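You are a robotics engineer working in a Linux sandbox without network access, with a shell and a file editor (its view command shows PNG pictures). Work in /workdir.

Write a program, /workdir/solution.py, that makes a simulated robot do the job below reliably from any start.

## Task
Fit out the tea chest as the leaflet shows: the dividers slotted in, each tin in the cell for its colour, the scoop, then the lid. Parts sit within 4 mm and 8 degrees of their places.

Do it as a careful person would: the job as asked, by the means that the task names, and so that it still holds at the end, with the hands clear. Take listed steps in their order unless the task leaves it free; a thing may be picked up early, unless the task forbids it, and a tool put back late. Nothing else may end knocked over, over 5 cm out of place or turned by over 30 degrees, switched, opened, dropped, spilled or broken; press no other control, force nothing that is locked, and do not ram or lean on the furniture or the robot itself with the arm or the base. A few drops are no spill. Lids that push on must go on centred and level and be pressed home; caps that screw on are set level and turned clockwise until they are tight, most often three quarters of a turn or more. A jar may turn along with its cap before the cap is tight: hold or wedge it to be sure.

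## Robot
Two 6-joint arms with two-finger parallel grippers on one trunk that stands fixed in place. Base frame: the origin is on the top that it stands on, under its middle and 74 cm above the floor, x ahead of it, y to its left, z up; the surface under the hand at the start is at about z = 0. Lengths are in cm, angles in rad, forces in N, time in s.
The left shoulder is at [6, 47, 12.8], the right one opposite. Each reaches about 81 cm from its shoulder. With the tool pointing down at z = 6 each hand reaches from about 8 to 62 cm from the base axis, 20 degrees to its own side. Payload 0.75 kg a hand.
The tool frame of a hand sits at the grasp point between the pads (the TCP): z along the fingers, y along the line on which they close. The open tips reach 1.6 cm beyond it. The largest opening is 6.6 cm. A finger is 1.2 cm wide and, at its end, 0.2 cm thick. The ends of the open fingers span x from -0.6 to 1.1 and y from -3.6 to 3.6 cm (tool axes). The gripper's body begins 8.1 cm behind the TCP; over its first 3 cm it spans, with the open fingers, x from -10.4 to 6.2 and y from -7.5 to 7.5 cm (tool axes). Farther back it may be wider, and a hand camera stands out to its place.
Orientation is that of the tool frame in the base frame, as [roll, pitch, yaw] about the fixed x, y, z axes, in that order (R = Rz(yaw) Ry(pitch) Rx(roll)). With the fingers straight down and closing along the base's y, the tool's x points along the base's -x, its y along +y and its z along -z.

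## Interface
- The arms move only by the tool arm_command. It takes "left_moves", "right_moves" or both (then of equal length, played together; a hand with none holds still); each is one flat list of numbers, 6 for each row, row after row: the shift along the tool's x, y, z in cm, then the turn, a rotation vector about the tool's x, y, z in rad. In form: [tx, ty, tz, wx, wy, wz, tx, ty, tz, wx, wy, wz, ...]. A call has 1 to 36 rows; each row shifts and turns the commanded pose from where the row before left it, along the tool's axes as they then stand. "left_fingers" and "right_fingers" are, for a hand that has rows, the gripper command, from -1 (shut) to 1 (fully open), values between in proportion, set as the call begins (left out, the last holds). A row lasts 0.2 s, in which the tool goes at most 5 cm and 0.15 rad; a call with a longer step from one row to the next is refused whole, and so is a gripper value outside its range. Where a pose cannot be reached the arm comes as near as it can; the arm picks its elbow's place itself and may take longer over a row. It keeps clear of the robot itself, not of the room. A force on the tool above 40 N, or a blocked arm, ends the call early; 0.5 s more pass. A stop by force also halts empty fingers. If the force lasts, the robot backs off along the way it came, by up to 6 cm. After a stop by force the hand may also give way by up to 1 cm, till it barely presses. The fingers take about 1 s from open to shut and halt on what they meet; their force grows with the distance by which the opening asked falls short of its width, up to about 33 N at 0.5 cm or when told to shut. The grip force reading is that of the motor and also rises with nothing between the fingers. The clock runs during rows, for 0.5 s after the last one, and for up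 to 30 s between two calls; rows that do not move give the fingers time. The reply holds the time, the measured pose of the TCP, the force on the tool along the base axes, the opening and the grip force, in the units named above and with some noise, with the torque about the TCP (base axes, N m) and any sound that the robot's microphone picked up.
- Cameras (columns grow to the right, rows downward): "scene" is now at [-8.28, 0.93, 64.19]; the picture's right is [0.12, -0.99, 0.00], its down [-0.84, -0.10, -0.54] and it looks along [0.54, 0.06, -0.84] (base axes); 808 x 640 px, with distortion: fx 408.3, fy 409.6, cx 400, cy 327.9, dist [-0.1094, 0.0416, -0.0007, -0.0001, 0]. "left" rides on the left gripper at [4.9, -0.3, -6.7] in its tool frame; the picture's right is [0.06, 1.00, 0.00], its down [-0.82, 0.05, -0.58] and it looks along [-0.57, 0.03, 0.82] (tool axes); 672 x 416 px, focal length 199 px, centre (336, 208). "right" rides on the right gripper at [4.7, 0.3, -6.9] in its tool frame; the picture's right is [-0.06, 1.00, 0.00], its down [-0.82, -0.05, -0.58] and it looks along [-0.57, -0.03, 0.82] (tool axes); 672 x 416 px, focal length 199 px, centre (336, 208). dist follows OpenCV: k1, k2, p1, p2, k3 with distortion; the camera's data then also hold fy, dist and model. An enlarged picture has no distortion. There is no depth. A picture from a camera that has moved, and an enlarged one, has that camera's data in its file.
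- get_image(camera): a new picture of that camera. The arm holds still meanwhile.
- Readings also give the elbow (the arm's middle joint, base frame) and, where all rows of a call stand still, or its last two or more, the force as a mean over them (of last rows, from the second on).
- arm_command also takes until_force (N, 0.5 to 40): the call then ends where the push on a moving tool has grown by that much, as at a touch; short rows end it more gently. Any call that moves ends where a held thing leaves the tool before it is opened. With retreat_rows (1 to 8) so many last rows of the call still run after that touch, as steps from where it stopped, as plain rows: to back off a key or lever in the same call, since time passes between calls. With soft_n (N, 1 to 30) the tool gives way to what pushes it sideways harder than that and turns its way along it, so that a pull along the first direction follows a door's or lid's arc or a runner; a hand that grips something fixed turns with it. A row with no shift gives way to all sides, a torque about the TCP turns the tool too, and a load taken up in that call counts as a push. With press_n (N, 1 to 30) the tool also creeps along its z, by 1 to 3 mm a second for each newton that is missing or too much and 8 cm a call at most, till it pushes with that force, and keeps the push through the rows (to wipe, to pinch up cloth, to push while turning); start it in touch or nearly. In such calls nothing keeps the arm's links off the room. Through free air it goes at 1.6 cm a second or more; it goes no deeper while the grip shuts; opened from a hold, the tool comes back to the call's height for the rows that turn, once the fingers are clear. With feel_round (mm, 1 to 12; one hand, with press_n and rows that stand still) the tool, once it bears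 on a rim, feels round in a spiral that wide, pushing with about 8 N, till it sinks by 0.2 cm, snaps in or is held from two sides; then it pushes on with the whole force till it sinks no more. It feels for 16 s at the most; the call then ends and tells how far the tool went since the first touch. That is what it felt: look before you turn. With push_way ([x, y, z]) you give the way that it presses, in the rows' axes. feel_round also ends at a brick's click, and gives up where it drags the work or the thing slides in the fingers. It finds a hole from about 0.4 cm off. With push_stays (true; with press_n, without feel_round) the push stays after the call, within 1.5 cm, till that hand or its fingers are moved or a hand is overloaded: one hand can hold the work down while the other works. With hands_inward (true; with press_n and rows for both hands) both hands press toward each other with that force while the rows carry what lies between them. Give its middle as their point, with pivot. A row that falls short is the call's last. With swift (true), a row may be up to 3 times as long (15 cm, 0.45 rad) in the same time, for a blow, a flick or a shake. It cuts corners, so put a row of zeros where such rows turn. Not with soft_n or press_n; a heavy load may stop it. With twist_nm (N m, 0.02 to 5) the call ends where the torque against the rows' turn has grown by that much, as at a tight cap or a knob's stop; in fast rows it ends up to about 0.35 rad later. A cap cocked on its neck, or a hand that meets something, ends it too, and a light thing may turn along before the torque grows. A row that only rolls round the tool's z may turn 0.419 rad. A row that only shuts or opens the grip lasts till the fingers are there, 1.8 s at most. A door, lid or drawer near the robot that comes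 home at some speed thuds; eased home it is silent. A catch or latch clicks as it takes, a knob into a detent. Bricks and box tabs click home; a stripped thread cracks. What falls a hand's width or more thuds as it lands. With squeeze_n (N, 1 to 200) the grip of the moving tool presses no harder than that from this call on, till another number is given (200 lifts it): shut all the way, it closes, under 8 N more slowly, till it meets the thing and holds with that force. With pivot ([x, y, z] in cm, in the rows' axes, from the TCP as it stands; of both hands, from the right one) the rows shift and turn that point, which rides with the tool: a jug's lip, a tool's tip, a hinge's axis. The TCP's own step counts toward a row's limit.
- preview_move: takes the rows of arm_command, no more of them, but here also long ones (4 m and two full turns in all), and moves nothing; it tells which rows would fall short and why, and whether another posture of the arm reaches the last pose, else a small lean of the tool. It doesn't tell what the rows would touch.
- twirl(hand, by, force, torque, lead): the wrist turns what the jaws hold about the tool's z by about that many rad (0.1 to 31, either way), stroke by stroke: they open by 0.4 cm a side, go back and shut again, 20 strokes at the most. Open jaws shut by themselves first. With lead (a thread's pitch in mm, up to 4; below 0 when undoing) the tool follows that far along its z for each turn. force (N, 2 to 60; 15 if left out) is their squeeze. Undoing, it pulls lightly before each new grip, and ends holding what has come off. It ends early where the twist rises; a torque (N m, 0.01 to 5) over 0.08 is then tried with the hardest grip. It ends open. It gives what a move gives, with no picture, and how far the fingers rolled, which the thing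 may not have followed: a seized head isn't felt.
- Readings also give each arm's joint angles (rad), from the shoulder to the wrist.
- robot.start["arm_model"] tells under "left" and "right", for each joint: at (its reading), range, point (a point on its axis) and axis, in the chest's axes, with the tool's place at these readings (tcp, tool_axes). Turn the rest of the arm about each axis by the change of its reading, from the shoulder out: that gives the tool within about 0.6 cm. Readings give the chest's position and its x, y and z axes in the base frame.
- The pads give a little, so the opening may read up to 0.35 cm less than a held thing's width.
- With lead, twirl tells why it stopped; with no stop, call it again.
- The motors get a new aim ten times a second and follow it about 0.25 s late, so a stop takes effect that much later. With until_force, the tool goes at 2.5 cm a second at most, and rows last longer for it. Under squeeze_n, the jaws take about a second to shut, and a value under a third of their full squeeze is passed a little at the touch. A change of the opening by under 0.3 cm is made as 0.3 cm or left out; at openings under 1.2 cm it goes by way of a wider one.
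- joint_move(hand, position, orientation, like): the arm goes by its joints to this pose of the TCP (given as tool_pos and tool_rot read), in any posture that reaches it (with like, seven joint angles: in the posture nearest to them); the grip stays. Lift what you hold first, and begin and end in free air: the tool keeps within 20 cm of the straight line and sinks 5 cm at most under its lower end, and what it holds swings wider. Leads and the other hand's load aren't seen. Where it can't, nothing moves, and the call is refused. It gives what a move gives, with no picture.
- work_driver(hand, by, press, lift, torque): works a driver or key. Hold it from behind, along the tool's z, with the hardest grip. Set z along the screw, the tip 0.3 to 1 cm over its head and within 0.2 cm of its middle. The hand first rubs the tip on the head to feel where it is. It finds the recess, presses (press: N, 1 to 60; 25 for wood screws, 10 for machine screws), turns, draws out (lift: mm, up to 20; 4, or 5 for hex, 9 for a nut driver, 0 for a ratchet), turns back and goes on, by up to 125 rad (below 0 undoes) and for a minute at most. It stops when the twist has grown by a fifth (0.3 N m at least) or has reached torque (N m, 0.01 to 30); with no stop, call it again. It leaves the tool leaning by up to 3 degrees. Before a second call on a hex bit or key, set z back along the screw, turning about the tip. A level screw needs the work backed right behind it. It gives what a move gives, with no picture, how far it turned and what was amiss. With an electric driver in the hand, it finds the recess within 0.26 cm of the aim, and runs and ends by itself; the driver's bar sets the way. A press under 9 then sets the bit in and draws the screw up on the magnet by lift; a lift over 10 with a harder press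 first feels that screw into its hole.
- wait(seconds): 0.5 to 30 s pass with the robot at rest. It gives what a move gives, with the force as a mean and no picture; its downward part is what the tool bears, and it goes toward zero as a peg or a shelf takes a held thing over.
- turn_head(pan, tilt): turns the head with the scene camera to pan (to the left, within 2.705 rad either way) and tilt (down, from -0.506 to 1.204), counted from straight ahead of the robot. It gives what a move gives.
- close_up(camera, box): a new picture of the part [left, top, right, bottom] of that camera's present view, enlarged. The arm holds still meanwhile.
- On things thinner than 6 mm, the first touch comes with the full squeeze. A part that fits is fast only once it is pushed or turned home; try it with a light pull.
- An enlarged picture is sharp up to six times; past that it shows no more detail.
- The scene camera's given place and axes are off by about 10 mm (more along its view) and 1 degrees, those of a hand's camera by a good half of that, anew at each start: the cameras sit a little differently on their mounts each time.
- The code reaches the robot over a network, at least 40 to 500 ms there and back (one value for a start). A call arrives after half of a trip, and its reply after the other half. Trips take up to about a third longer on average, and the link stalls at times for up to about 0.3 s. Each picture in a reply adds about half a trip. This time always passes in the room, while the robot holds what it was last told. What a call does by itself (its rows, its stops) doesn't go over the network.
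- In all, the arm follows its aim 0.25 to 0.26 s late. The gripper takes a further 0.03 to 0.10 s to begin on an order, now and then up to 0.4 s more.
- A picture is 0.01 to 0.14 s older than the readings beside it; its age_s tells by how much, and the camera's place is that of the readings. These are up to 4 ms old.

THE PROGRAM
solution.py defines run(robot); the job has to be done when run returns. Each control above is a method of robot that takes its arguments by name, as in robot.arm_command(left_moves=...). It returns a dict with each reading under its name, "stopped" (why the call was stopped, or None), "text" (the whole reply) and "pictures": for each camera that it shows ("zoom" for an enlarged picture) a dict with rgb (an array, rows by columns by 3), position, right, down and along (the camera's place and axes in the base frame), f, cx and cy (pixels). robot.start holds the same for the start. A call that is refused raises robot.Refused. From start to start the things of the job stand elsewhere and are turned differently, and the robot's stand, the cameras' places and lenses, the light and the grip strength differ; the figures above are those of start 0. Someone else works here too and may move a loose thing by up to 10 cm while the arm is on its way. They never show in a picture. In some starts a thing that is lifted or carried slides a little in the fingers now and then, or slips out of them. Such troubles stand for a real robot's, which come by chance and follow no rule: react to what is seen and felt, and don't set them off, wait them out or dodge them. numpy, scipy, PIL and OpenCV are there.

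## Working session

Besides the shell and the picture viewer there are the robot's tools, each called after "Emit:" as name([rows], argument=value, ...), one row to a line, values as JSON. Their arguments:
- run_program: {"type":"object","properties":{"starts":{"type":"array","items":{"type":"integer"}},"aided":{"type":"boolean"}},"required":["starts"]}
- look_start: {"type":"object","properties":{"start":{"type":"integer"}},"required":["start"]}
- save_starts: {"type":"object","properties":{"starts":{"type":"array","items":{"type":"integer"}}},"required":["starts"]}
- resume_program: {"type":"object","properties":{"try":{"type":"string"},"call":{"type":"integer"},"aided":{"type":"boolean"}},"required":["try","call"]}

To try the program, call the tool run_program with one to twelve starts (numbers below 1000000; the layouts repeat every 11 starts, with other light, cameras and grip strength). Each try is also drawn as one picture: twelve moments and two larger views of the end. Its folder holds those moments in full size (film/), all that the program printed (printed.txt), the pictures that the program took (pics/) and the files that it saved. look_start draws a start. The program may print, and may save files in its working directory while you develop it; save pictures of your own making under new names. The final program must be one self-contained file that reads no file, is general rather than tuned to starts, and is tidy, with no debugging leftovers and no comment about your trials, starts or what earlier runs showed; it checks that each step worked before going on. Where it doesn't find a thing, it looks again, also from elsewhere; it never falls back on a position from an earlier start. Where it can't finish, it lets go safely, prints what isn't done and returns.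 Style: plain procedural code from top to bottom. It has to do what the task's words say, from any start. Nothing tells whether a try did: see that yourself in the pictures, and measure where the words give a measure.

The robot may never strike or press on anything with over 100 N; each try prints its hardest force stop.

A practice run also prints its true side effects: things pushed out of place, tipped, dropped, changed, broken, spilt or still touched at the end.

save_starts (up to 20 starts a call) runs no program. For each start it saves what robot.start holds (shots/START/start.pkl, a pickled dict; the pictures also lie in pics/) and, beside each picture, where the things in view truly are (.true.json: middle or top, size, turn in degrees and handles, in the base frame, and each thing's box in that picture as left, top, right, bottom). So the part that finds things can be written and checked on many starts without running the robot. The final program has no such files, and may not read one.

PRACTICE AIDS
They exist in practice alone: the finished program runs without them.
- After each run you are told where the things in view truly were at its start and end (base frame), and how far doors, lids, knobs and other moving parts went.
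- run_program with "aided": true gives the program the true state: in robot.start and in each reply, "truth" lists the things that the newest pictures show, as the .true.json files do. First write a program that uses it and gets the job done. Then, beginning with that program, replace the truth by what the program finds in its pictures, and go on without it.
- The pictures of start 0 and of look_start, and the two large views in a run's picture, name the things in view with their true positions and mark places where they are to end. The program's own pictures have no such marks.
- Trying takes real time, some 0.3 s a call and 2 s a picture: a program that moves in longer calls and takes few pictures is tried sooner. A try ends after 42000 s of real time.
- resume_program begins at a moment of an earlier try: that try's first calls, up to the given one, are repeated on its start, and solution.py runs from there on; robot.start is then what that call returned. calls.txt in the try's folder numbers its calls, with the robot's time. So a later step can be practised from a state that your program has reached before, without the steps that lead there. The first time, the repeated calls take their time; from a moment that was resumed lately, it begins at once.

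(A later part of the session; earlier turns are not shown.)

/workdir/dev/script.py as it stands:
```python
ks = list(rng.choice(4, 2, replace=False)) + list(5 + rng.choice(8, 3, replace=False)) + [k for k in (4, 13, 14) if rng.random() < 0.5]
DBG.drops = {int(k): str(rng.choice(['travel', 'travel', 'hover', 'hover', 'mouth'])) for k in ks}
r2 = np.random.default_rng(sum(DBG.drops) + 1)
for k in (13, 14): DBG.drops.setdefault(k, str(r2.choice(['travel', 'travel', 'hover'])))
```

```bash
cd /workdir && cat src/7_handle.py src/9_run.py
```

```text
# ---------------------------------------------------------------- taking and placing

# Heights of a part's underside over the chest's: where it hangs free of all else, where it is lined
# up, and the stages of its way down.
FREE = {"short": 5.3, "long": 5.3, "tin": 7.6, "scoop": 7.6, "lid": 7.6}
MOUTH = {"short": 5.3, "long": 5.3, "tin": 5.35, "scoop": 5.5, "lid": 6.3}
STAGES = {"short": (4.5,), "long": (3.8, 2.1), "tin": (3.8,), "scoop": (3.8,), "lid": ()}
# How far beyond each stage the hand aims, and by how much the part may stay short of it.
DEPTHS = {"short": (0.1, 0.22), "long": (0.1, 0.22), "tin": (-0.2, 1.1), "scoop": (-0.2, 0.7), "lid": (-0.05, 0.45)}
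# How exactly each corner is lined up, along the chest's axes.
SLACK = {"short": (0.042, 0.09, 0.09), "long": (0.08, 0.06, 0.12), "tin": (0.1, 0.1, 0.1),
         "scoop": (0.1, 0.1, 0.4), "lid": (0.1, 0.1, 0.25)}
# How far a part may be from its last measured place in the fingers, and how far if it has slid (tool axes).
GRIP_DOUBT = {"tin": (0.2, 0.1, 0.2, 0.004, 0.01, 0), "scoop": (0.2, 0.1, 0.2, 0.004, 0.015, 0.03),
              "short": (0.3, 0.05, 0.3, 0.012, 0.05, 0.014), "long": (0.3, 0.05, 0.3, 0.012, 0.05, 0.01),
              "lid": (0.2, 0.2, 0.3, 0.02, 0.04, 0.04)}
SLID_DOUBT = (0.9, 0, 0.9, 0, 0.18, 0)


def held_pose(arm):
    return hand_pose(arm) @ arm.grip


def misplacement(part, pose, goal):
    """How far each corner of the part's underside is from where it should be."""
    if part.kind == "tin":
        points = [[0, 0, 0], [0, 0, 3]]
    else:
        points = grid(*part.bounds.T[:2], (0,))
    return apply(pose, points) - apply(goal, points)


def watch(world, arm, anchor, beside=None):
    """Measures the chest, or another anchor, with the two far cameras and the hand against it; gives all three pictures."""
    held = [] if arm.held is None else [posed(arm.held, held_pose(arm))]
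    around = np.vstack([corners_of(part, part.pose) for part in [anchor, beside or anchor] + held])
    firm = [anchor] + [part for part in world.shorts + [world.long] if part.base is anchor]
    still = [part for part in world.parts if part.pose is not None and all(part is not one for one in firm)] + held
    doubt, far = np.array([0.15, 0.15, 0.03, 0.001, 0.001, 0.006]) * (1 if anchor is world.chest else 3), []
    for picture in (side_picture(world, other_arm(world, arm), around), scene_picture(world, around)):
        motion, quality = fit([picture], firm, still, anchor.pose, doubt, (1, 0.3))
        if quality > 0.45:
            far.append((picture, motion @ anchor.pose))
    if far:
        set_pose(world, anchor, on_table(far[0][1]))
    elif anchor is world.chest:
        raise Trouble("the chest is not where it was")
    for picture, seen in far:
        picture.pose = anchor.pose @ inv(seen) @ picture.pose
    view = hand_picture(world, arm)
    hand = hand_pose(arm)
    motion, quality = fit([view], firm, still, hand, np.repeat([0.25, 0.008], 3), (1, 0.3))
    if quality < 0.5 and not arm.sure:
        motion, quality = fit([view], firm, still, hand, np.repeat([0.8, 0.025], 3))
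    if quality < 0.35 and not arm.sure:
        raise Trouble("the %s is not where it was" % anchor.name)
    if quality > 0.5 or not arm.sure:
        arm.drift, view.pose, arm.sure = inv(motion) @ arm.drift, inv(motion) @ view.pose, True
    return [view] + [picture for picture, _ in far]


def clamp(arm, keep):
    """Draws the held part's pose toward what the flat fingers allow; keep is the share of the rest that stays."""
    off = change_of(arm.grip @ arm.hold) * [1, keep, 1, keep, 1, 1 if arm.held.kind == "lid" else keep]
    arm.grip = twist(off) @ inv(arm.hold)


def measure_grip(world, arm, pictures, least):
    """Measures how the held part sits in the fingers; tells whether the match was at least so good."""
    clamp(arm, 0.75)
    part, hand, doubt = arm.held, hand_pose(arm), np.array(GRIP_DOUBT[arm.held.kind])
    scene = pictures, [posed(part, hand @ arm.grip)], others_than(world), hand @ at(z=1.4)
    motion, quality = fit(*scene, doubt, (1, 0.3))
    if quality < 0.55:
        wider = fit(*scene, np.maximum(1.5 * doubt, SLID_DOUBT), (1, 1, 0.3, 0.1))
        if wider[1] > quality + 0.08:
            motion, quality = wider
    if quality >= least:
        arm.grip = inv(hand) @ motion @ hand @ arm.grip
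    return quality >= least


def sight(world, arm, part, reach, least):
    """Measures a part with the hand's camera, and the hand's height by it; least is the match that it needs."""
    anchor = neighbour(world, part) if part.askew or part.base is world.chest else None
    pictures = watch(world, arm, anchor, part) if anchor else [hand_picture(world, arm)]
    if part.base is world.chest:
        return
    whole = part.base or part
    about, doubt = lying_doubt(part, part.pose, reach / 2)
    if not part.askew:
        about = at(*whole.pose[:2, 3]) if whole.pose[2, 2] > 0.99 else at(*about[:2, 3])
        spin = part.kind == "tin" and abs(part.pose[2, 2]) > 0.99
        doubt = np.array([reach, reach, 0.1 + reach / 3, 0.003, 0.003, 0 if spin else 0.06 * reach])
    motion, quality = fit(pictures, group_at(world, whole, whole.pose), others_than(world, whole), about, doubt)
    if quality < least:
        raise Trouble("the %s is not where it was" % part.name)
    if not part.askew:
        x, y, z, _, _, yaw = change_of(inv(about) @ motion @ about)
        arm.drift, motion = at(z=-z) @ arm.drift, about @ at(x, y, 0, yaw) @ inv(about)
    set_pose(world, whole, motion @ whole.pose)


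def holds(arm):
    return max(arm.width - 0.38, 0.15) < arm.gap < arm.width + 0.3


def close_on(arm, part, pose, grasp):
    """Shuts the fingers on the part at this pose, and opens them again unless they hold it."""
    arm.width = grasp.width
    try:
        set_fingers(arm, 0)
        dbg('  gap', arm.gap, 'force', arm.reply[arm.name + '_grasp_force'], 'grip', dbg_pose(inv(hand_pose(arm)) @ pose))  #DBG
        if not holds(arm):
            raise Trouble("the fingers missed the " + part.name)
    except Trouble:
        set_fingers(arm, grasp.opening)
        slide(arm, hand_pose(arm, arm.aim) @ at(z=-2.5))
        raise
    arm.held, arm.hold, arm.grip = part, grasp.hold, inv(hand_pose(arm)) @ pose
    clamp(arm, 0)


def draw_out(world, arm):
    """Lifts the held part out of the chest; puts it back if the chest comes along."""
    part, pose, start = arm.held, held_pose(arm), hand_pose(arm, arm.aim)
    if part.kind in ("short", "long") and 0.9 < pose[2, 2] < 0.9995:  # it jams unless it comes upright
        feet = grid(part.bounds[:, 0], (0,), (0,))
        now, upright = apply(pose, feet), apply(on_table(pose), feet)
        shift = (now - upright)[now[:, 2].argmin()] + [0, 0, np.ptp(now[:, 2])]
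        slide(arm, at(*shift) @ on_table(pose) @ inv(pose) @ start, 0.25)
    lift(arm, 4.5)
    try:
        watch(world, arm, world.chest)
    except Trouble:
        slide(arm, start, 0.3)
        set_fingers(arm, arm.width + 1.2)
        arm.held = None
        raise


def pick(world, arm, part, grasp, least):
    """Takes the part with this grasp."""
    deep = part.base is world.chest or part.askew
    top = max(corners_of(part, part.pose)[:, 2].max(), FREE[part.kind] - 0.5 if deep else 1.5)
    rise = min(top + 0.8 - apply(part.pose @ grasp.hold, [0, 0, 1.6])[2], 7.5)
    travel(world, arm, backed_off(part.pose @ grasp.hold, rise + 2), grasp.opening)
    register_parked(world, other_arm(world, arm))
    sight(world, arm, part, 0.8, least)
    for _ in range(5):
        settle(arm, backed_off(part.pose @ grasp.hold, rise))
        sight(world, arm, part, 0.25, least - 0.08)
        error = change_of(inv(backed_off(part.pose @ grasp.hold, rise)) @ hand_pose(arm))
        dbg('  pick error', error[:3], np.degrees(error[3:]), 'at', part.pose[:2, 3], 'dz %.2f' % arm.drift[2, 3])  #DBG
        if norm(error[:3]) < 0.16 + 0.08 * part.askew and norm(error[3:]) < 0.015 + 0.04 * part.askew:
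            break
    if norm(error[:3]) > 0.45:
        raise Trouble("the hand does not come to rest over the " + part.name)
    glide(arm, need_joints(arm, part.pose @ grasp.hold @ at(z=grasp.press), arm.aim))
    error = change_of(inv(part.pose @ grasp.hold) @ hand_pose(arm))
    dbg('  down error', error[:3], np.degrees(error[3:]), 'force', arm.reply[arm.name + '_wrist_force'])  #DBG
    if norm(error[:3]) > 0.6:
        raise Trouble("the fingers met something beside the " + part.name)
    close_on(arm, part, part.pose, grasp)
    at_chest = deep and neighbour(world, part) is world.chest
    part.pose, part.base, part.askew = None, None, False
    if at_chest:
        draw_out(world, arm)
    else:
        lift(arm, 4.5 if deep else 2.0)


def reach_to(arm, goal):
    """Brings the hand to a pose near by, in free air."""
    for _ in range(3):
        q = need_joints(arm, goal, arm.q)
        glide(arm, q)
        if norm((hand_pose(arm) - goal)[:3, 3]) < 0.25:
            break
        arm.bias = arm.bias + 0.8 * np.clip(q - arm.q, -0.02, 0.02)


def hand_over(world, move):
    """Holds the part out with the hand that picked it up, and takes it with the other."""
    giver, taker, part, hold = move.picker, move.placer, move.picker.held, move.take.hold
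    travel(world, giver, move.meetings[world.tries % len(move.meetings)] @ inv(giver.grip))
    measure_grip(world, giver, [hand_picture(world, giver)], 0.55)
    pose = held_pose(giver)
    travel(world, taker, pose @ hold @ at(z=-8), min(move.take.opening + 1, OPEN))
    for reach, back in ((0.35, 4.5), (0.2, 3.5), (0.12, 0)):
        view = hand_picture(world, taker)
        for hull in arm_hulls(giver):
            paint(view, view.blind, hull, 3)
        about, doubt = lying_doubt(part, pose, reach)
        motion, quality = fit([view], [posed(part, pose)], others_than(world), about, doubt * [1, 1, 1, 0.4, 0.4, 0.4])
        if quality > 0.55:
            pose = motion @ pose
        reach_to(taker, pose @ hold @ at(z=-back))
        dbg('  meet', 'q %.2f' % quality, dbg_pose(inv(held_pose(giver)) @ pose), 'miss', dbg_pose(inv(pose @ hold @ at(z=-back)) @ hand_pose(taker)))  #DBG
    close_on(taker, part, pose, move.take)
    giver.held = None
    set_fingers(giver, move.grasp.width + 1.8)
    slide(giver, hand_pose(giver, giver.aim) @ at(z=-8), 1.0)


def approach(arm, goal, run):
    """Settles the held part run above a pose and lowers it there."""
    hand = goal @ inv(arm.grip)
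    settle(arm, hand, run)
    return misplacement(arm.held, held_pose(arm), goal)


def seen_error(world, arm, spot):
    """How far the held part is from a pose in the chest, by all cameras and in the chest's axes."""
    if not measure_grip(world, arm, watch(world, arm, world.chest), 0.3):
        raise Trouble("the %s is not in the fingers as it should be" % arm.held.name)
    return misplacement(arm.held, inv(world.chest.pose) @ held_pose(arm), spot)


def line_up(world, arm, seat):
    """Brings the held part to the mouth of its seat."""
    part = arm.held
    mouth = at(z=MOUTH[part.kind] - seat[2, 3]) @ seat
    run, slack = FREE[part.kind] - MOUTH[part.kind], np.array(SLACK[part.kind])
    seen_error(world, arm, mouth)
    approach(arm, world.chest.pose @ at(z=run + 0.4) @ mouth, 0)
    for attempt in range(5):
        error = seen_error(world, arm, mouth)
        dbg('  seen error', error[[0, -1]].ravel(), 'grip', dbg_pose(arm.grip))  #DBG
        if attempt and (np.abs(np.c_[error[:, :2], error[:, 2] - error[:, 2].mean()]) < slack * (0.8 + 0.2 * attempt)).all():
            break
        for again in range(4):
            error = approach(arm, world.chest.pose @ mouth, run) @ world.chest.pose[:3, :3]
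            dbg('  read error', error[[0, -1]].ravel())  #DBG
            if (np.abs(error[:, :2]) < slack[:2] * (0.8 + 0.2 * again)).all():
                break


def lower(world, arm, seat):
    """Lowers the held part into its seat by stages. If it catches, gives how far off it is."""
    part = arm.held
    loose, (beyond, short) = part.kind in ("tin", "scoop"), DEPTHS[part.kind]
    for height in (*STAGES[part.kind], seat[2, 3]):
        stage = at(z=height - seat[2, 3]) @ seat
        for push in range(2 if loose else 3):
            depth = held_pose(arm)[2, 3] - height + beyond
            if push == 0 and depth < 2:
                glide(arm, need_joints(arm, at(z=-depth) @ hand_pose(arm, arm.aim), arm.aim))
            else:
                lift(arm, -min(depth, 0.4) if push else -depth, 0.3)
            error = misplacement(part, inv(world.chest.pose) @ held_pose(arm), stage)
            felt = error  #DBG
            if not loose:
                error = seen_error(world, arm, stage)
            dbg('  stage %.1f' % height, 'felt', felt[[0, -1]].ravel(), 'seen', error[[0, -1]].ravel(), 'force', arm.reply[arm.name + '_wrist_force'])  #DBG
            if np.ptp(error[:, 2]) > 0.35 and height > seat[2, 3] and part.kind == "short":
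                return error
            if error[:, 2].max() < (short if height == seat[2, 3] else min(short, 0.5)):
                break
        else:
            return error
    return None


def let_go(arm, base, seat):
    """Opens the fingers and draws them up clear of the part, which stays at seat in base or on the table."""
    part = arm.held
    set_fingers(arm, max(LEAVE[part.kind], arm.width + 0.7))
    part.base, part.seat, part.pose, arm.held = base, seat, seat if base is None else base.pose @ seat, None
    rise = max(part.pose[2, 3] + part.bounds[1, 2], FREE[part.kind]) + 0.8
    lift(arm, rise - apply(hand_pose(arm, arm.aim), [0, 0, 1.6])[2])


def set_down(world, arm, spot):
    """Puts the held part down on the table."""
    park(world, [other_arm(world, arm)])
    travel(world, arm, at(z=2) @ spot @ inv(arm.grip))
    settle(arm, at(z=0.9) @ spot @ inv(arm.grip))
    slide(arm, at(z=-0.3) @ spot @ inv(arm.grip), 0.2)
    let_go(arm, None, spot)


def insert(world, arm, seat):
    """Puts the held part at a seat in the chest, lets go and checks that it sits there."""
    part, chest = arm.held, world.chest
    park(world, [other_arm(world, arm)])
    dbg_drop(world, arm, seat, 'travel')  #DBG
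    travel(world, arm, at(z=FREE[part.kind] + 1.5 - seat[2, 3]) @ chest.pose @ seat @ inv(arm.grip))
    dbg_drop(world, arm, seat, 'hover')  #DBG
    register_parked(world, other_arm(world, arm))
    aim = at(y=-0.05 * (part.kind == "long")) @ seat
    for _ in range(6):
        line_up(world, arm, aim)
        dbg_drop(world, arm, seat, 'mouth')  #DBG
        error = lower(world, arm, seat)
        if error is None:
            break
        if part.kind == "short":
            aim = at(x=0.03 * np.sign(seat[0, 0] * (error[0, 2] - error[-1, 2]))) @ aim
        lift(arm, MOUTH[part.kind] + 0.6 - corners_of(part, hand_pose(arm, arm.aim) @ arm.grip)[:, 2].min())
    else:
        raise Trouble("the %s does not go into its place" % part.name)
    let_go(arm, chest, seat)
    pictures = watch(world, arm, chest)
    play = {"tin": 0.15, "scoop": 0.15, "lid": 0.15}.get(part.kind, 0.04)
    doubt = np.array([play, play, 0.3, 0.015, 0.015, 0.1 * play * (part.kind != "tin")])
    motion, quality = fit(pictures, [part], others_than(world, part), part.pose, doubt, (1, 0.3))
    dbg('PLACED', part.name, 'q %.2f' % quality, dbg_pose(inv(part.pose) @ motion @ part.pose))  #DBG
    if quality < 0.3 or not in_seat(part, motion @ part.pose, part.pose, 0.6 if part.kind == "scoop" else 0.4):
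        raise Trouble("the %s does not sit in its place" % part.name)
# ---------------------------------------------------------------- the job

def holder(world, part):
    return next((arm for arm in world.arms if arm.held is part), None)


def back_away(world):
    """Draws the hands clear and parks them after a failed step; notes what they no longer hold."""
    reply = world.robot.wait(seconds=2)
    for arm in world.arms:
        note(arm, reply, arm.command)
        dbg('  back away', arm.name, arm.gap, arm.held and arm.held.name)  #DBG
        if arm.held is not None and not holds(arm):
            print("the %s has slipped out of the fingers" % arm.held.name)
            arm.held = None
    for arm in sorted(world.arms, key=lambda arm: arm.held is not None):
        hand, other = hand_pose(arm, arm.aim), hand_pose(other_arm(world, arm))
        height = apply(hand, carried_points(arm))[:, 2].min()
        if norm((hand - other)[:3, 3]) < 12:
            slide(arm, hand @ at(z=-5), 1.0)
        elif height < 6.5:
            slide(arm, backed_off(hand, 6.5 - height), 0.4)
        park(world, [arm])


def put(world, part, seat, may_wait):
    """Brings one part to its seat in the chest, and tries again whenever a step fails.

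    Gives False if the part may wait and lies so awkwardly that others had better go first.
    """
    world.tries, failed, move = 0, False, None
    for attempt in range(12):
        try:
            if failed:
                back_away(world)
            in_rack = part.base is not None and part.base is not world.chest and world.tries < 3
            view = take_stock(world, [part.base if in_rack else part] if failed else [])
            if failed: dbg_truth(world, part)  #DBG
            failed = False
            if attempt == 0 and world.waiting is None:
                world.before = view.picture
                for other in world.parts:
                    other.was = other.pose
            if world.chest.pose is None:
                raise Trouble("the chest is not to be seen")
            if holder(world, part) is None:
                if part.base is world.chest and norm((part.seat - seat)[:3, 3]) < 0.1:
                    return True
                if may_wait and world.tries > 2 and (part.pose is None or neighbour(world, part) is not world.chest):
                    return False
                if part.pose is None:
                    raise Trouble("the %s is not to be seen" % part.name)
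                t0 = time.process_time()  #DBG
                move = plan(world, part, seat)
                dbg('PLAN', part.name, move.picker.name, 'HANDOVER' * (move.picker is not move.placer), 'cost %.2f' % move.cost, 'hold', dbg_pose(move.grasp.hold), move.grasp.opening, 'to', dbg_pose(move.spot), '%.1fs' % (time.process_time() - t0))  #DBG
                pick(world, move.picker, part, move.grasp, 0.35 if world.tries else 0.55)
            if holder(world, part) is not move.placer:
                hand_over(world, move)
            if move.base is None:
                set_down(world, move.placer, move.spot)
            else:
                insert(world, move.placer, move.spot)
                if norm((move.spot - seat)[:3, 3]) < 0.1:
                    return True
        except (Trouble, world.robot.Refused) as trouble:
            print("trying again:", trouble)
            dbg('TROUBLE', trouble)  #DBG
            world.tries, failed = world.tries + 1, True
            if world.tries == 7:
                break
            if world.tries == 5 and DBG.drops: break  #DBG
    raise Trouble("the %s could not be put in its place" % part.name)


def prepare(world):
    """Calibrates the arms against the chest and finds all parts."""
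    if world.calibrated: return  #DBG
    for _ in range(3):
        try:
            world.calibrated = False
            survey(world, [world.chest])
            if world.chest.pose is None:
                raise Trouble("the chest is not to be seen")
            calibrate(world)
            survey(world, [part for part in world.parts if part.base is None and part is not world.chest])
            return
        except (Trouble, world.robot.Refused) as trouble:
            print("trying again:", trouble)
    raise Trouble("the arms could not be calibrated against the chest")


def give_up(world):
    """Sets down what a hand still holds on a free patch of the table, and parks the arms."""
    for arm in world.arms:
        lie = None if arm.held is None else levelled(arm.held, downward(0, 0, 0) @ arm.grip)
        for spot in [] if lie is None else free_spots(world, arm.held, at(*-lie[:2, 3]) @ lie):
            q = joints_for(arm, spot @ inv(arm.grip), bend=0.6)
            if q is not None and room_for(world, arm, q, OPEN)[1] > 1:
                set_down(world, arm, spot)
                break
    park(world, world.arms)


def run(robot):
    world = new_world(robot)
    world, first = dbg_resume(robot, world)  #DBG
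    steps = [(part, at(0, y, FLOOR)) for part, y in zip(world.shorts, GROOVES)]
    steps.append((world.long, at(0, LONG_SEAT, FLOOR, np.pi / 2)))
    steps += [(tin, at(*CELLS[tin.colour], FLOOR)) for tin in world.tins]
    steps += [(world.scoop, at(0, SCOOP_SEAT, FLOOR)), (world.lid, at(0, 0, RIM))]
    steps = steps[first:]  #DBG
    try:
        prepare(world)
        while steps:
            dbg_save(world, 15 - len(steps))  #DBG
            part, seat = steps[0]
            alike = sum(other.kind == part.kind for other, _ in steps[1:])
            if put(world, part, seat, alike > 0 and world.waiting is None):
                world.waiting = None if world.waiting is part else world.waiting
            else:
                world.waiting = part
                steps.insert(alike + 1, (part, seat))
                dbg('TROUBLE postponed', part.name)  #DBG
            steps.pop(0)
        park(world, world.arms)
    except (Trouble, robot.Refused) as trouble:
        print("giving up:", trouble)
        print("not in place:", ", ".join(part.name for part, _ in steps) or "nothing")
        try:
            back_away(world)
            give_up(world)
        except (Trouble, robot.Refused) as trouble:
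            print("the hands could not be cleared:", trouble)
```

```bash
cd /workdir && cp dev/script.py dev/script_drops.py && echo "DBG.drops = {}" > dev/script.py && cat dev/sum.py && cat dev/rec.py | head -40 && cp -r src src_027
```

```text
import sys,glob,re
for d in sorted(glob.glob('/workdir/runs/%s*'%sys.argv[1])):
    L=open(d+'/log.txt').read().split('\n'); out=[]; t0=None
    for l in L:
        w=l.split()
        if len(w)<2: continue
        if w[1]=='PLAN': t0=int(w[0]); arm=('L' if ' left ' in l else 'R'); n=0
        if w[1]=='stage': n+=1
        if w[1]=='PLACED': out.append('%s%s:%d/%d'%(arm,w[2][:3],int(w[0])-t0,n))
        if w[1] in('TROUBLE','TRUTH','displaced','NOT','glide','route') : out.append('\n   ['+re.sub(' +',' ',l.strip())[:110]+']')
    print(d.split('/')[-1],' '.join(out))
import sys,glob,re
# prints the recovery episodes of runs: python3 dev/rec.py RUN [v]
v=len(sys.argv)>2
for d in sorted(glob.glob('/workdir/runs/%s*'%sys.argv[1])):
    print('==',d.split('/')[-1]); on=False
    for l in open(d+'/log.txt'):
        w=l.split()
        if len(w)<2: continue
        if w[1] in('TROUBLE','displaced'): on=True
        if on and (w[1] in ('TROUBLE','CASE','SEARCHED','TRUTH','PLAN','PLACED','rings','NOT','route') or v and w[1] in('pick','down','gap','meet','guess') or w[1]=='displaced' and ',' in l):
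            print(re.sub(r'(\.\d)\d',r'\1',re.sub(' +',' ',l.strip())).replace(' divider','').replace(' tea','')[:150] if w[1]!='guess' else re.sub(' +',' ',l.strip()))
        if w[1]=='PLACED': on=False
```

Emit:
run_program(starts=[44,45,46,47,48,49,50,51,52,53,54], aided=true)

```text
start 44: the program ran to its end; ended at 1080 s after 795 calls; force stops 0; side effects: none; picture: runs/027_start44/film.png
truly, at the start (base frame, cm): short divider middle [43.8, -10.9, 2.9], turned 2.0 degrees; short divider middle [43.9, -15.3, 2.9], turned 2.0 degrees; short divider middle [44.0, -19.7, 2.9], turned 2.0 degrees; short divider middle [44.1, -24.1, 2.9], turned 2.0 degrees; long divider middle [45.6, 12.5, 2.9], turned -79.0 degrees; black tea tin middle [36.9, 61.3, 3.1], turned -42.0 degrees; green tea tin middle [42.4, 38.8, 3.1], turned -24.0 degrees; red tea tin middle [43.7, 30.9, 3.1], turned 131.0 degrees; yellow tea tin middle [12.9, 28.2, 3.1], turned -177.0 degrees; blue tea tin middle [29.7, 34.0, 3.1], turned 61.0 degrees; white tea tin middle [54.8, 40.9, 3.1], turned -14.0 degrees; purple tea tin middle [39.2, 50.1, 3.1], turned -91.0 degrees; orange tea tin middle [29.4, 50.2, 3.1], turned 143.0 degrees; tea scoop middle [45.3, -4.8, 1.0], turned -103.0 degrees; chest lid middle [20.5, -22.6, 2.7], turned -122.0 degrees; tea chest middle [30.5, 10.0, 3.0], turned -90.0 degrees
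truly, at the end (base frame, cm): short divider middle [30.5, 18.0, 2.7], turned 0.0 degrees; short divider middle [30.6, 12.7, 2.7], turned 0.0 degrees; short divider middle [30.6, 7.6, 2.7], turned 0.0 degrees; short divider middle [30.6, 2.4, 2.7], turned 0.0 degrees; long divider middle [30.5, 12.4, 2.7], turned -90.0 degrees; black tea tin middle [33.1, 20.7, 4.1], turned -101.0 degrees; green tea tin middle [33.2, 15.4, 4.1], turned -54.0 degrees; red tea tin middle [33.2, 10.1, 4.1], turned 122.0 degrees; yellow tea tin middle [33.1, 5.0, 4.1], turned -130.0 degrees; blue tea tin middle [27.9, 20.6, 4.1], turned 46.0 degrees; white tea tin middle [27.8, 15.4, 4.1], turned -41.0 degrees; purple tea tin middle [27.9, 10.1, 4.1], turned -141.0 degrees; orange tea tin middle [28.1, 5.0, 4.1], turned 113.0 degrees; tea scoop middle [30.6, -0.1, 2.0], turned -90.0 degrees; chest lid middle [30.5, 10.2, 7.7], turned 90.0 degrees; divider stand middle [44.0, -17.9, 1.2], turned -90.0 degrees

start 45: the program ran to its end; ended at 846 s after 701 calls; force stops 0; side effects: none; picture: runs/027_start45/film.png
truly, at the start (base frame, cm): short divider middle [43.9, -25.1, 2.9], turned 5.0 degrees; short divider middle [44.3, -29.5, 2.9], turned 5.0 degrees; short divider middle [44.6, -33.9, 2.9], turned 5.0 degrees; short divider middle [45.0, -38.3, 2.9], turned 5.0 degrees; long divider middle [43.9, -4.4, 2.9], turned -84.0 degrees; black tea tin middle [22.5, 29.1, 3.1], turned 178.0 degrees; green tea tin middle [52.5, 17.2, 3.1], turned -175.0 degrees; red tea tin middle [32.5, 22.9, 3.1], turned 126.0 degrees; yellow tea tin middle [16.2, -6.9, 3.1], turned 7.0 degrees; blue tea tin middle [49.4, 26.1, 3.1], turned -155.0 degrees; white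 tea tin middle [31.6, 40.7, 3.1], turned 4.0 degrees; purple tea tin middle [18.7, 12.5, 3.1], turned 138.0 degrees; orange tea tin middle [41.4, 15.1, 3.1], turned 82.0 degrees; tea scoop middle [44.5, -19.0, 1.0], turned -90.0 degrees; chest lid middle [21.7, -31.4, 2.7], turned 168.0 degrees; divider stand middle [44.4, -31.7, 1.2], turned -85.0 degrees
truly, at the end (base frame, cm): short divider middle [30.6, 2.8, 2.7], turned 0.0 degrees; short divider middle [30.5, -2.4, 2.7], turned 0.0 degrees; short divider middle [30.5, -7.6, 2.7], turned 0.0 degrees; short divider middle [30.6, -12.8, 2.7], turned 0.0 degrees; long divider middle [30.6, -2.9, 2.7], turned -90.0 degrees; black tea tin middle [33.1, 5.4, 4.1], turned 178.0 degrees; green tea tin middle [33.2, 0.2, 4.1], turned 123.0 degrees; red tea tin middle [33.2, -5.1, 4.1], turned 124.0 degrees; yellow tea tin middle [33.2, -10.2, 4.1], turned -38.0 degrees; blue tea tin middle [27.8, 5.3, 4.1], turned -169.0 degrees; white tea tin middle [27.8, 0.2, 4.1], turned -26.0 degrees; purple tea tin middle [27.9, -4.9, 4.1], turned 168.0 degrees; orange tea tin middle [27.9, -10.0, 4.1], turned 93.0 degrees; tea scoop middle [30.7, -15.3, 2.0], turned -90.0 degrees; chest lid middle [30.6, -5.0, 7.7], turned -90.0 degrees; divider stand middle [44.4, -32.1, 1.2], turned -86.0 degrees

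start 46: the program ran to its end; ended at 809 s after 789 calls; force stops 0; side effects: none; picture: runs/027_start46/film.png
truly, at the start (base frame, cm): short divider middle [43.9, -23.0, 2.9], turned 2.0 degrees; short divider middle [44.1, -27.4, 2.9], turned 2.0 degrees; short divider middle [44.3, -31.8, 2.9], turned 2.0 degrees; short divider middle [44.4, -36.2, 2.9], turned 2.0 degrees; long divider middle [40.7, 3.4, 2.9], turned -91.0 degrees; black tea tin middle [29.8, 28.9, 3.1], turned 162.0 degrees; green tea tin middle [9.2, 24.1, 3.1], turned 23.0 degrees; red tea tin middle [56.7, 31.1, 3.1], turned 34.0 degrees; yellow tea tin middle [30.0, 20.2, 3.1], turned -144.0 degrees; blue tea tin middle [16.3, 3.0, 3.1], turned -38.0 degrees; white tea tin middle [16.2, 14.8, 3.1], turned -43.0 degrees; purple tea tin middle [42.4, 27.9, 3.1], turned -16.0 degrees; orange tea tin middle [53.5, 41.2, 3.1], turned -69.0 degrees; tea scoop middle [43.9, -13.9, 1.0], turned -83.0 degrees; chest lid middle [24.1, -37.7, 2.7], turned 120.0 degrees; tea chest middle [30.5, 0.0, 3.0], turned -90.0 degrees
truly, at the end (base frame, cm): short divider middle [30.5, 7.8, 2.7], turned 0.0 degrees; short divider middle [30.6, 2.6, 2.7], turned 0.0 degrees; short divider middle [30.6, -2.6, 2.7], turned 0.0 degrees; short divider middle [30.5, -7.9, 2.7], turned 0.0 degrees; long divider middle [30.6, 2.1, 2.7], turned -90.0 degrees; black tea tin middle [33.2, 10.4, 4.1], turned 163.0 degrees; green tea tin middle [33.2, 5.1, 4.1], turned 55.0 degrees; red tea tin middle [33.2, 0.0, 4.1], turned 4.0 degrees; yellow tea tin middle [33.1, -5.1, 4.1], turned -131.0 degrees; blue tea tin middle [27.9, 10.5, 4.1], turned -10.0 degrees; white tea tin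 middle [28.0, 5.2, 4.1], turned -12.0 degrees; purple tea tin middle [28.0, 0.1, 4.1], turned -32.0 degrees; orange tea tin middle [28.1, -5.0, 4.1], turned -100.0 degrees; tea scoop middle [30.5, -10.3, 2.0], turned -90.0 degrees; chest lid middle [30.6, 0.0, 7.7], turned 90.0 degrees; divider stand middle [44.1, -30.1, 1.2], turned -89.0 degrees
trying again: the red tin is not where it was

start 47: the program ran to its end; ended at 1296 s after 849 calls; force stops 0; side effects: none; picture: runs/027_start47/film.png
truly, at the start (base frame, cm): short divider middle [47.9, -24.7, 2.9], turned -31.0 degrees; short divider middle [45.7, -28.5, 2.9], turned -31.0 degrees; short divider middle [43.4, -32.2, 2.9], turned -31.0 degrees; short divider middle [41.1, -36.0, 2.9], turned -31.0 degrees; long divider middle [44.3, -2.5, 2.9], turned -110.0 degrees; black tea tin middle [41.0, 33.8, 3.1], turned -142.0 degrees; green tea tin middle [20.3, 33.1, 3.1], turned -126.0 degrees; red tea tin middle [28.6, 36.2, 3.1], turned 77.0 degrees; yellow tea tin middle [10.1, 19.6, 3.1], turned 44.0 degrees; blue tea tin middle [24.6, 15.2, 3.1], turned -36.0 degrees; white tea tin middle [35.2, 23.4, 3.1], turned -37.0 degrees; purple tea tin middle [36.9, 14.9, 3.1], turned 13.0 degrees; orange tea tin middle [10.3, 7.4, 3.1], turned 148.0 degrees; tea scoop middle [16.6, -9.4, 1.0], turned -152.0 degrees; chest lid middle [24.9, -38.5, 2.7], turned -73.0 degrees; tea chest middle [30.5, -5.0, 3.0], turned -90.0 degrees
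truly, at the end (base frame, cm): short divider middle [30.6, -12.8, 2.7], turned 0.0 degrees; short divider middle [30.6, -7.6, 2.7], turned 0.0 degrees; short divider middle [30.6, -2.4, 2.7], turned 0.0 degrees; short divider middle [30.6, 2.8, 2.7], turned 0.0 degrees; long divider middle [30.6, -2.8, 2.7], turned -90.0 degrees; black tea tin middle [33.0, 5.3, 4.1], turned -171.0 degrees; green tea tin middle [33.2, 0.2, 4.1], turned -125.0 degrees; red tea tin middle [33.3, -5.0, 4.1], turned 60.0 degrees; yellow tea tin middle [33.2, -10.1, 4.1], turned 84.0 degrees; blue tea tin middle [27.9, 5.4, 4.1], turned -21.0 degrees; white tea tin middle [27.8, 0.2, 4.1], turned -82.0 degrees; purple tea tin middle [27.9, -5.1, 4.1], turned 13.0 degrees; orange tea tin middle [27.8, -10.0, 4.1], turned 59.0 degrees; tea scoop middle [30.6, -15.4, 2.0], turned -90.0 degrees; chest lid middle [30.6, -5.0, 7.7], turned -90.0 degrees; divider stand middle [44.5, -30.3, 1.2], turned -123.0 degrees
trying again: stopped in row 5 (left hand): the held thing left the tool; the commanded pose is now the measured one
the yellow tin has slipped out of the fingers
trying again: stopped in row 6 (left hand): the held thing left the tool; the commanded pose is now the measured one
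the white tin has slipped out of the fingers
trying again: the white tin is not where it was

start 48: the program ran to its end; ended at 988 s after 799 calls; force stops 0; side effects: none; picture: runs/027_start48/film.png
truly, at the start (base frame, cm): short divider middle [44.5, -9.8, 2.9], turned 2.0 degrees; short divider middle [44.6, -14.2, 2.9], turned 2.0 degrees; short divider middle [44.8, -18.6, 2.9], turned 2.0 degrees; short divider middle [44.9, -23.0, 2.9], turned 2.0 degrees; long divider middle [45.2, 5.0, 2.9], turned -103.0 degrees; black tea tin middle [45.8, 48.1, 3.1], turned 53.0 degrees; green tea tin middle [42.2, 33.8, 3.1], turned 172.0 degrees; red tea tin middle [20.1, 29.6, 3.1], turned -162.0 degrees; yellow tea tin middle [10.5, 15.9, 3.1], turned -111.0 degrees; blue tea tin middle [25.3, 42.3, 3.1], turned -167.0 degrees; white tea tin middle [56.2, 40.6, 3.1], turned -136.0 degrees; purple tea tin middle [36.2, 56.2, 3.1], turned 127.0 degrees; orange tea tin middle [32.7, 34.3, 3.1], turned 109.0 degrees; tea scoop middle [43.9, -36.0, 1.0], turned -139.0 degrees; chest lid middle [26.2, -20.6, 2.7], turned -108.0 degrees; tea chest middle [30.5, 10.0, 3.0], turned -90.0 degrees
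truly, at the end (base frame, cm): short divider middle [30.5, 18.0, 2.7], turned 0.0 degrees; short divider middle [30.5, 12.8, 2.7], turned 0.0 degrees; short divider middle [30.5, 7.6, 2.7], turned 0.0 degrees; short divider middle [30.5, 2.3, 2.7], turned 0.0 degrees; long divider middle [30.5, 12.4, 2.7], turned -90.0 degrees; black tea tin middle [33.1, 20.5, 4.1], turned 10.0 degrees; green tea tin middle [33.2, 15.4, 4.1], turned 143.0 degrees; red tea tin middle [33.3, 10.0, 4.1], turned -163.0 degrees; yellow tea tin middle [33.1, 4.9, 4.1], turned -65.0 degrees; blue tea tin middle [27.9, 20.6, 4.1], turned 163.0 degrees; white tea tin middle [27.8, 15.3, 4.1], turned 180.0 degrees; purple tea tin middle [27.8, 10.2, 4.1], turned 69.0 degrees; orange tea tin middle [27.8, 5.2, 4.1], turned 106.0 degrees; tea scoop middle [30.5, -0.1, 2.0], turned -91.0 degrees; chest lid middle [30.5, 10.2, 7.7], turned 89.0 degrees; lid middle [66.0, 62.0, 10.0], turned -78.0 degrees

start 49: the program ran to its end; ended at 929 s after 804 calls; force stops 0; side effects: none; picture: runs/027_start49/film.png
truly, at the start (base frame, cm): short divider middle [41.4, -13.3, 2.9], turned 22.0 degrees; short divider middle [43.0, -17.4, 2.9], turned 22.0 degrees; short divider middle [44.7, -21.5, 2.9], turned 22.0 degrees; short divider middle [46.3, -25.5, 2.9], turned 22.0 degrees; long divider middle [44.5, 12.1, 2.9], turned -102.0 degrees; black tea tin middle [28.9, 51.0, 3.1], turned 69.0 degrees; green tea tin middle [52.2, 41.2, 3.1], turned 28.0 degrees; red tea tin middle [45.9, 29.5, 3.1], turned 122.0 degrees; yellow tea tin middle [38.2, 29.8, 3.1], turned -77.0 degrees; blue tea tin middle [11.2, 15.7, 3.1], turned -139.0 degrees; white tea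 tin middle [29.3, 35.9, 3.1], turned -55.0 degrees; purple tea tin middle [21.2, 50.0, 3.1], turned -98.0 degrees; orange tea tin middle [44.3, 41.7, 3.1], turned 83.0 degrees; tea scoop middle [43.6, -3.2, 1.0], turned -93.0 degrees; chest lid middle [19.7, -22.3, 2.7], turned 81.0 degrees; tea chest middle [30.5, 10.0, 3.0], turned -90.0 degrees
truly, at the end (base frame, cm): short divider middle [30.6, 2.3, 2.7], turned 0.0 degrees; short divider middle [30.6, 7.6, 2.7], turned 0.0 degrees; short divider middle [30.6, 12.8, 2.7], turned 0.0 degrees; short divider middle [30.6, 18.0, 2.7], turned 0.0 degrees; long divider middle [30.6, 12.3, 2.7], turned -90.0 degrees; black tea tin middle [33.4, 20.6, 4.1], turned 9.0 degrees; green tea tin middle [33.4, 15.4, 4.1], turned -17.0 degrees; red tea tin middle [33.2, 10.3, 4.1], turned 106.0 degrees; yellow tea tin middle [33.1, 5.1, 4.1], turned -78.0 degrees; blue tea tin middle [28.0, 20.7, 4.1], turned -110.0 degrees; white tea tin middle [27.9, 15.5, 4.1], turned -69.0 degrees; purple tea tin middle [28.0, 10.2, 4.1], turned -158.0 degrees; orange tea tin middle [27.9, 5.1, 4.1], turned 70.0 degrees; tea scoop middle [30.6, -0.1, 2.0], turned -90.0 degrees; chest lid middle [30.5, 10.1, 7.7], turned -90.0 degrees; divider stand middle [44.0, -19.8, 1.2], turned -69.0 degrees

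start 50: the program ran to its end; ended at 827 s after 751 calls; force stops 0; side effects: none; picture: runs/027_start50/film.png
truly, at the start (base frame, cm): short divider middle [43.7, -23.5, 2.9], turned 7.0 degrees; short divider middle [44.2, -27.9, 2.9], turned 7.0 degrees; short divider middle [44.7, -32.3, 2.9], turned 7.0 degrees; short divider middle [45.2, -36.7, 2.9], turned 7.0 degrees; long divider middle [46.0, 1.6, 2.9], turned -83.0 degrees; black tea tin middle [30.7, 35.8, 3.1], turned -98.0 degrees; green tea tin middle [20.3, 36.4, 3.1], turned -31.0 degrees; red tea tin middle [32.2, 25.3, 3.1], turned 126.0 degrees; yellow tea tin middle [58.5, 21.6, 3.1], turned 169.0 degrees; blue tea tin middle [43.4, 27.0, 3.1], turned 85.0 degrees; white tea tin middle [45.8, 19.0, 3.1], turned -131.0 degrees; purple tea tin middle [18.0, 8.8, 3.1], turned -180.0 degrees; orange tea tin middle [41.3, 45.5, 3.1], turned -65.0 degrees; tea scoop middle [45.2, -14.1, 1.0], turned -82.0 degrees; chest lid middle [22.6, -24.4, 2.7], turned 1.0 degrees; tea chest middle [30.5, 0.0, 3.0], turned -90.0 degrees
truly, at the end (base frame, cm): short divider middle [30.5, 7.7, 2.7], turned 0.0 degrees; short divider middle [30.5, 2.5, 2.7], turned 0.0 degrees; short divider middle [30.5, -2.6, 2.7], turned 0.0 degrees; short divider middle [30.6, -7.9, 2.7], turned 0.0 degrees; long divider middle [30.6, 2.1, 2.7], turned -90.0 degrees; black tea tin middle [33.2, 10.3, 4.1], turned -126.0 degrees; green tea tin middle [33.1, 5.2, 4.1], turned -47.0 degrees; red tea tin middle [33.1, -0.1, 4.1], turned 112.0 degrees; yellow tea tin middle [33.2, -5.3, 4.1], turned 154.0 degrees; blue tea tin middle [27.8, 10.4, 4.1], turned 70.0 degrees; white tea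 tin middle [28.1, 5.1, 4.1], turned -146.0 degrees; purple tea tin middle [27.9, -0.1, 4.1], turned -147.0 degrees; orange tea tin middle [28.2, -5.1, 4.1], turned -98.0 degrees; tea scoop middle [30.7, -10.3, 2.0], turned -91.0 degrees; chest lid middle [30.5, -0.1, 7.7], turned 90.0 degrees; divider stand middle [44.4, -30.4, 1.2], turned -85.0 degrees

start 51: the program ran to its end; ended at 486 s after 471 calls; force stops 1, the hardest at 42 N; side effects: tc chest tipped; tc long is still touched; tc chest is still touched; picture: runs/027_start51/film.png
truly, at the start (base frame, cm): short divider middle [45.4, -19.9, 2.9], turned -7.0 degrees; short divider middle [44.9, -24.2, 2.9], turned -7.0 degrees; short divider middle [44.3, -28.6, 2.9], turned -7.0 degrees; short divider middle [43.7, -32.9, 2.9], turned -7.0 degrees; long divider middle [46.4, 0.9, 2.9], turned -79.0 degrees; black tea tin middle [50.6, 31.5, 3.1], turned -126.0 degrees; green tea tin middle [13.2, 30.6, 3.1], turned 23.0 degrees; red tea tin middle [32.7, 21.6, 3.1], turned 5.0 degrees; yellow tea tin middle [17.0, -2.8, 3.1], turned 126.0 degrees; blue tea tin middle [38.9, 32.7, 3.1], turned 141.0 degrees; white tea tin middle [6.6, 10.7, 3.1], turned 36.0 degrees; purple tea tin middle [26.1, 23.2, 3.1], turned 170.0 degrees; orange tea tin middle [40.9, 43.9, 3.1], turned 119.0 degrees; tea scoop middle [44.4, -14.0, 1.0], turned -90.0 degrees; chest lid middle [25.7, -34.9, 2.7], turned -67.0 degrees; tea chest middle [30.5, 0.0, 3.0], turned -90.0 degrees
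truly, at the end (base frame, cm): short divider middle [15.6, 26.0, 6.5], turned -173.0 degrees; short divider middle [16.2, 20.8, 6.5], turned -173.0 degrees; short divider middle [16.8, 15.7, 6.5], turned -173.0 degrees; short divider middle [17.5, 10.6, 6.5], turned -173.0 degrees; long divider middle [13.3, 10.5, 4.6], turned 90.0 degrees; black tea tin middle [50.6, 31.5, 3.1], turned -126.0 degrees; green tea tin middle [8.1, 30.3, 3.1], turned 15.0 degrees; red tea tin middle [28.4, 18.9, 3.1], turned 7.0 degrees; yellow tea tin middle [17.0, -2.8, 3.1], turned 126.0 degrees; blue tea tin middle [27.0, 28.9, 3.1], turned 101.0 degrees; white tea tin middle [6.6, 10.7, 3.1], turned 36.0 degrees; purple tea tin middle [28.3, 23.5, 3.1], turned 171.0 degrees; orange tea tin middle [40.9, 43.9, 3.1], turned 119.0 degrees; tea scoop middle [44.4, -14.0, 1.0], turned -90.0 degrees; chest lid middle [25.7, -34.9, 2.7], turned -67.0 degrees; tea chest middle [16.3, 18.2, 6.7], turned 97.0 degrees
trying again: the chest is not where it was
trying again: the chest is not to be seen
trying again: the chest is not to be seen
trying again: the chest is not to be seen
trying again: the chest is not to be seen
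trying again: the chest is not to be seen
trying again: the chest is not to be seen
giving up: the long divider could not be put in its place
not in place: long divider, yellow tin, red tin, green tin, black tin, orange tin, purple tin, white tin, blue tin, scoop, lid
the hands could not be cleared: stopped in row 6 (left hand): the force on the tool passed its limit at 42 N (the readings are from after the stop); the commanded pose is now the measured one

start 52: the program ran to its end; ended at 938 s after 821 calls; force stops 0; side effects: none; picture: runs/027_start52/film.png
truly, at the start (base frame, cm): short divider middle [42.5, -28.9, 2.9], turned -14.0 degrees; short divider middle [41.4, -33.2, 2.9], turned -14.0 degrees; short divider middle [40.4, -37.5, 2.9], turned -14.0 degrees; short divider middle [39.4, -41.7, 2.9], turned -14.0 degrees; long divider middle [42.4, -2.2, 2.9], turned -98.0 degrees; black tea tin middle [48.7, 24.3, 3.1], turned 62.0 degrees; green tea tin middle [26.5, 41.5, 3.1], turned -97.0 degrees; red tea tin middle [11.0, 7.0, 3.1], turned -66.0 degrees; yellow tea tin middle [35.5, 17.3, 3.1], turned 39.0 degrees; blue tea tin middle [6.2, 28.4, 3.1], turned -76.0 degrees; white tea tin middle [37.0, 27.9, 3.1], turned 166.0 degrees; purple tea tin middle [23.0, 19.2, 3.1], turned 75.0 degrees; orange tea tin middle [10.0, 21.1, 3.1], turned -175.0 degrees; tea scoop middle [38.0, -19.6, 1.0], turned -107.0 degrees; chest lid middle [17.9, -27.7, 2.7], turned -1.0 degrees; tea chest middle [25.5, -5.0, 3.0], turned -90.0 degrees
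truly, at the end (base frame, cm): short divider middle [25.6, -12.9, 2.7], turned 0.0 degrees; short divider middle [25.6, -7.6, 2.7], turned 0.0 degrees; short divider middle [25.6, -2.5, 2.7], turned 0.0 degrees; short divider middle [25.5, 2.7, 2.7], turned 0.0 degrees; long divider middle [25.6, -2.9, 2.7], turned -90.0 degrees; black tea tin middle [28.0, 5.2, 4.1], turned 16.0 degrees; green tea tin middle [28.2, -0.1, 4.1], turned -126.0 degrees; red tea tin middle [28.3, -5.1, 4.1], turned -21.0 degrees; yellow tea tin middle [28.2, -10.4, 4.1], turned 54.0 degrees; blue tea tin middle [22.9, 5.4, 4.1], turned -31.0 degrees; white tea tin middle [23.0, 0.1, 4.1], turned 151.0 degrees; purple tea tin middle [22.8, -5.1, 4.1], turned 87.0 degrees; orange tea tin middle [23.2, -10.0, 4.1], turned -135.0 degrees; tea scoop middle [25.7, -15.4, 2.0], turned -91.0 degrees; chest lid middle [25.5, -5.0, 7.7], turned 90.0 degrees; divider stand middle [40.7, -35.9, 1.2], turned -106.0 degrees

start 53: the program ran to its end; ended at 878 s after 731 calls; force stops 0; side effects: none; picture: runs/027_start53/film.png
truly, at the start (base frame, cm): short divider middle [41.6, -22.6, 2.9], turned -1.0 degrees; short divider middle [41.5, -27.0, 2.9], turned -1.0 degrees; short divider middle [41.5, -31.4, 2.9], turned -1.0 degrees; short divider middle [41.4, -35.8, 2.9], turned -1.0 degrees; long divider middle [46.5, 2.8, 2.9], turned -65.0 degrees; black tea tin middle [35.2, 39.9, 3.1], turned 53.0 degrees; green tea tin middle [20.3, 26.2, 3.1], turned -113.0 degrees; red tea tin middle [42.8, 29.9, 3.1], turned -86.0 degrees; yellow tea tin middle [31.0, 31.7, 3.1], turned 136.0 degrees; blue tea tin middle [48.5, 17.3, 3.1], turned -178.0 degrees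; white tea tin middle [50.9, 25.1, 3.1], turned 23.0 degrees; purple tea tin middle [27.3, 47.8, 3.1], turned -48.0 degrees; orange tea tin middle [11.1, 31.4, 3.1], turned 126.0 degrees; tea scoop middle [45.8, -14.8, 1.0], turned -95.0 degrees; chest lid middle [17.7, -25.1, 2.7], turned 170.0 degrees; tea chest middle [30.5, 0.0, 3.0], turned -90.0 degrees
truly, at the end (base frame, cm): short divider middle [30.5, 7.8, 2.7], turned 0.0 degrees; short divider middle [30.5, 2.6, 2.7], turned 0.0 degrees; short divider middle [30.5, -2.6, 2.7], turned 0.0 degrees; short divider middle [30.5, -7.8, 2.7], turned 0.0 degrees; long divider middle [30.5, 2.2, 2.7], turned -90.0 degrees; black tea tin middle [33.1, 10.3, 4.1], turned 24.0 degrees; green tea tin middle [33.2, 5.2, 4.1], turned -99.0 degrees; red tea tin middle [33.1, 0.0, 4.1], turned -100.0 degrees; yellow tea tin middle [33.1, -5.2, 4.1], turned 136.0 degrees; blue tea tin middle [27.8, 10.5, 4.1], turned -164.0 degrees; white tea tin middle [27.9, 5.3, 4.1], turned 24.0 degrees; purple tea tin middle [27.9, 0.0, 4.1], turned -99.0 degrees; orange tea tin middle [28.2, -5.0, 4.1], turned 145.0 degrees; tea scoop middle [30.7, -10.3, 2.0], turned -91.0 degrees; chest lid middle [30.5, 0.0, 7.7], turned -90.0 degrees; divider stand middle [41.4, -29.8, 1.2], turned -92.0 degrees
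trying again: the orange tin is not where it was

start 54: the program ran to its end; ended at 704 s after 638 calls; force stops 0; side effects: none; picture: runs/027_start54/film.png
truly, at the start (base frame, cm): short divider middle [44.0, -25.2, 2.9], turned -19.0 degrees; short divider middle [42.5, -29.4, 2.9], turned -19.0 degrees; short divider middle [41.1, -33.5, 2.9], turned -19.0 degrees; short divider middle [39.7, -37.7, 2.9], turned -19.0 degrees; long divider middle [46.0, 5.8, 2.9], turned -99.0 degrees; black tea tin middle [27.0, 21.1, 3.1], turned 26.0 degrees; green tea tin middle [23.1, 44.0, 3.1], turned -73.0 degrees; red tea tin middle [11.9, 4.3, 3.1], turned -117.0 degrees; yellow tea tin middle [40.3, 23.6, 3.1], turned -58.0 degrees; blue tea tin middle [50.5, 29.8, 3.1], turned -85.0 degrees; white tea tin middle [20.7, 32.8, 3.1], turned 88.0 degrees; purple tea tin middle [58.9, 30.1, 3.1], turned -150.0 degrees; orange tea tin middle [37.8, 40.3, 3.1], turned -60.0 degrees; tea scoop middle [45.4, -10.8, 1.0], turned -93.0 degrees; chest lid middle [18.7, -27.1, 2.7], turned 0.0 degrees; tea chest middle [30.5, 0.0, 3.0], turned -90.0 degrees
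truly, at the end (base frame, cm): short divider middle [30.5, -7.9, 2.7], turned 0.0 degrees; short divider middle [30.5, -2.6, 2.7], turned 0.0 degrees; short divider middle [30.5, 2.5, 2.7], turned 0.0 degrees; short divider middle [30.5, 7.7, 2.7], turned 0.0 degrees; long divider middle [30.5, 2.1, 2.7], turned -90.0 degrees; black tea tin middle [33.1, 10.4, 4.1], turned 26.0 degrees; green tea tin middle [33.1, 5.1, 4.1], turned -103.0 degrees; red tea tin middle [33.2, -0.2, 4.1], turned -56.0 degrees; yellow tea tin middle [33.2, -5.3, 4.1], turned -59.0 degrees; blue tea tin middle [28.0, 10.4, 4.1], turned -115.0 degrees; white tea tin middle [27.9, 5.1, 4.1], turned 88.0 degrees; purple tea tin middle [27.8, -0.1, 4.1], turned 150.0 degrees; orange tea tin middle [28.0, -5.0, 4.1], turned -78.0 degrees; tea scoop middle [30.6, -10.3, 2.0], turned -91.0 degrees; chest lid middle [30.5, -0.1, 7.7], turned 90.0 degrees; divider stand middle [41.7, -31.7, 1.2], turned -111.0 degrees
```

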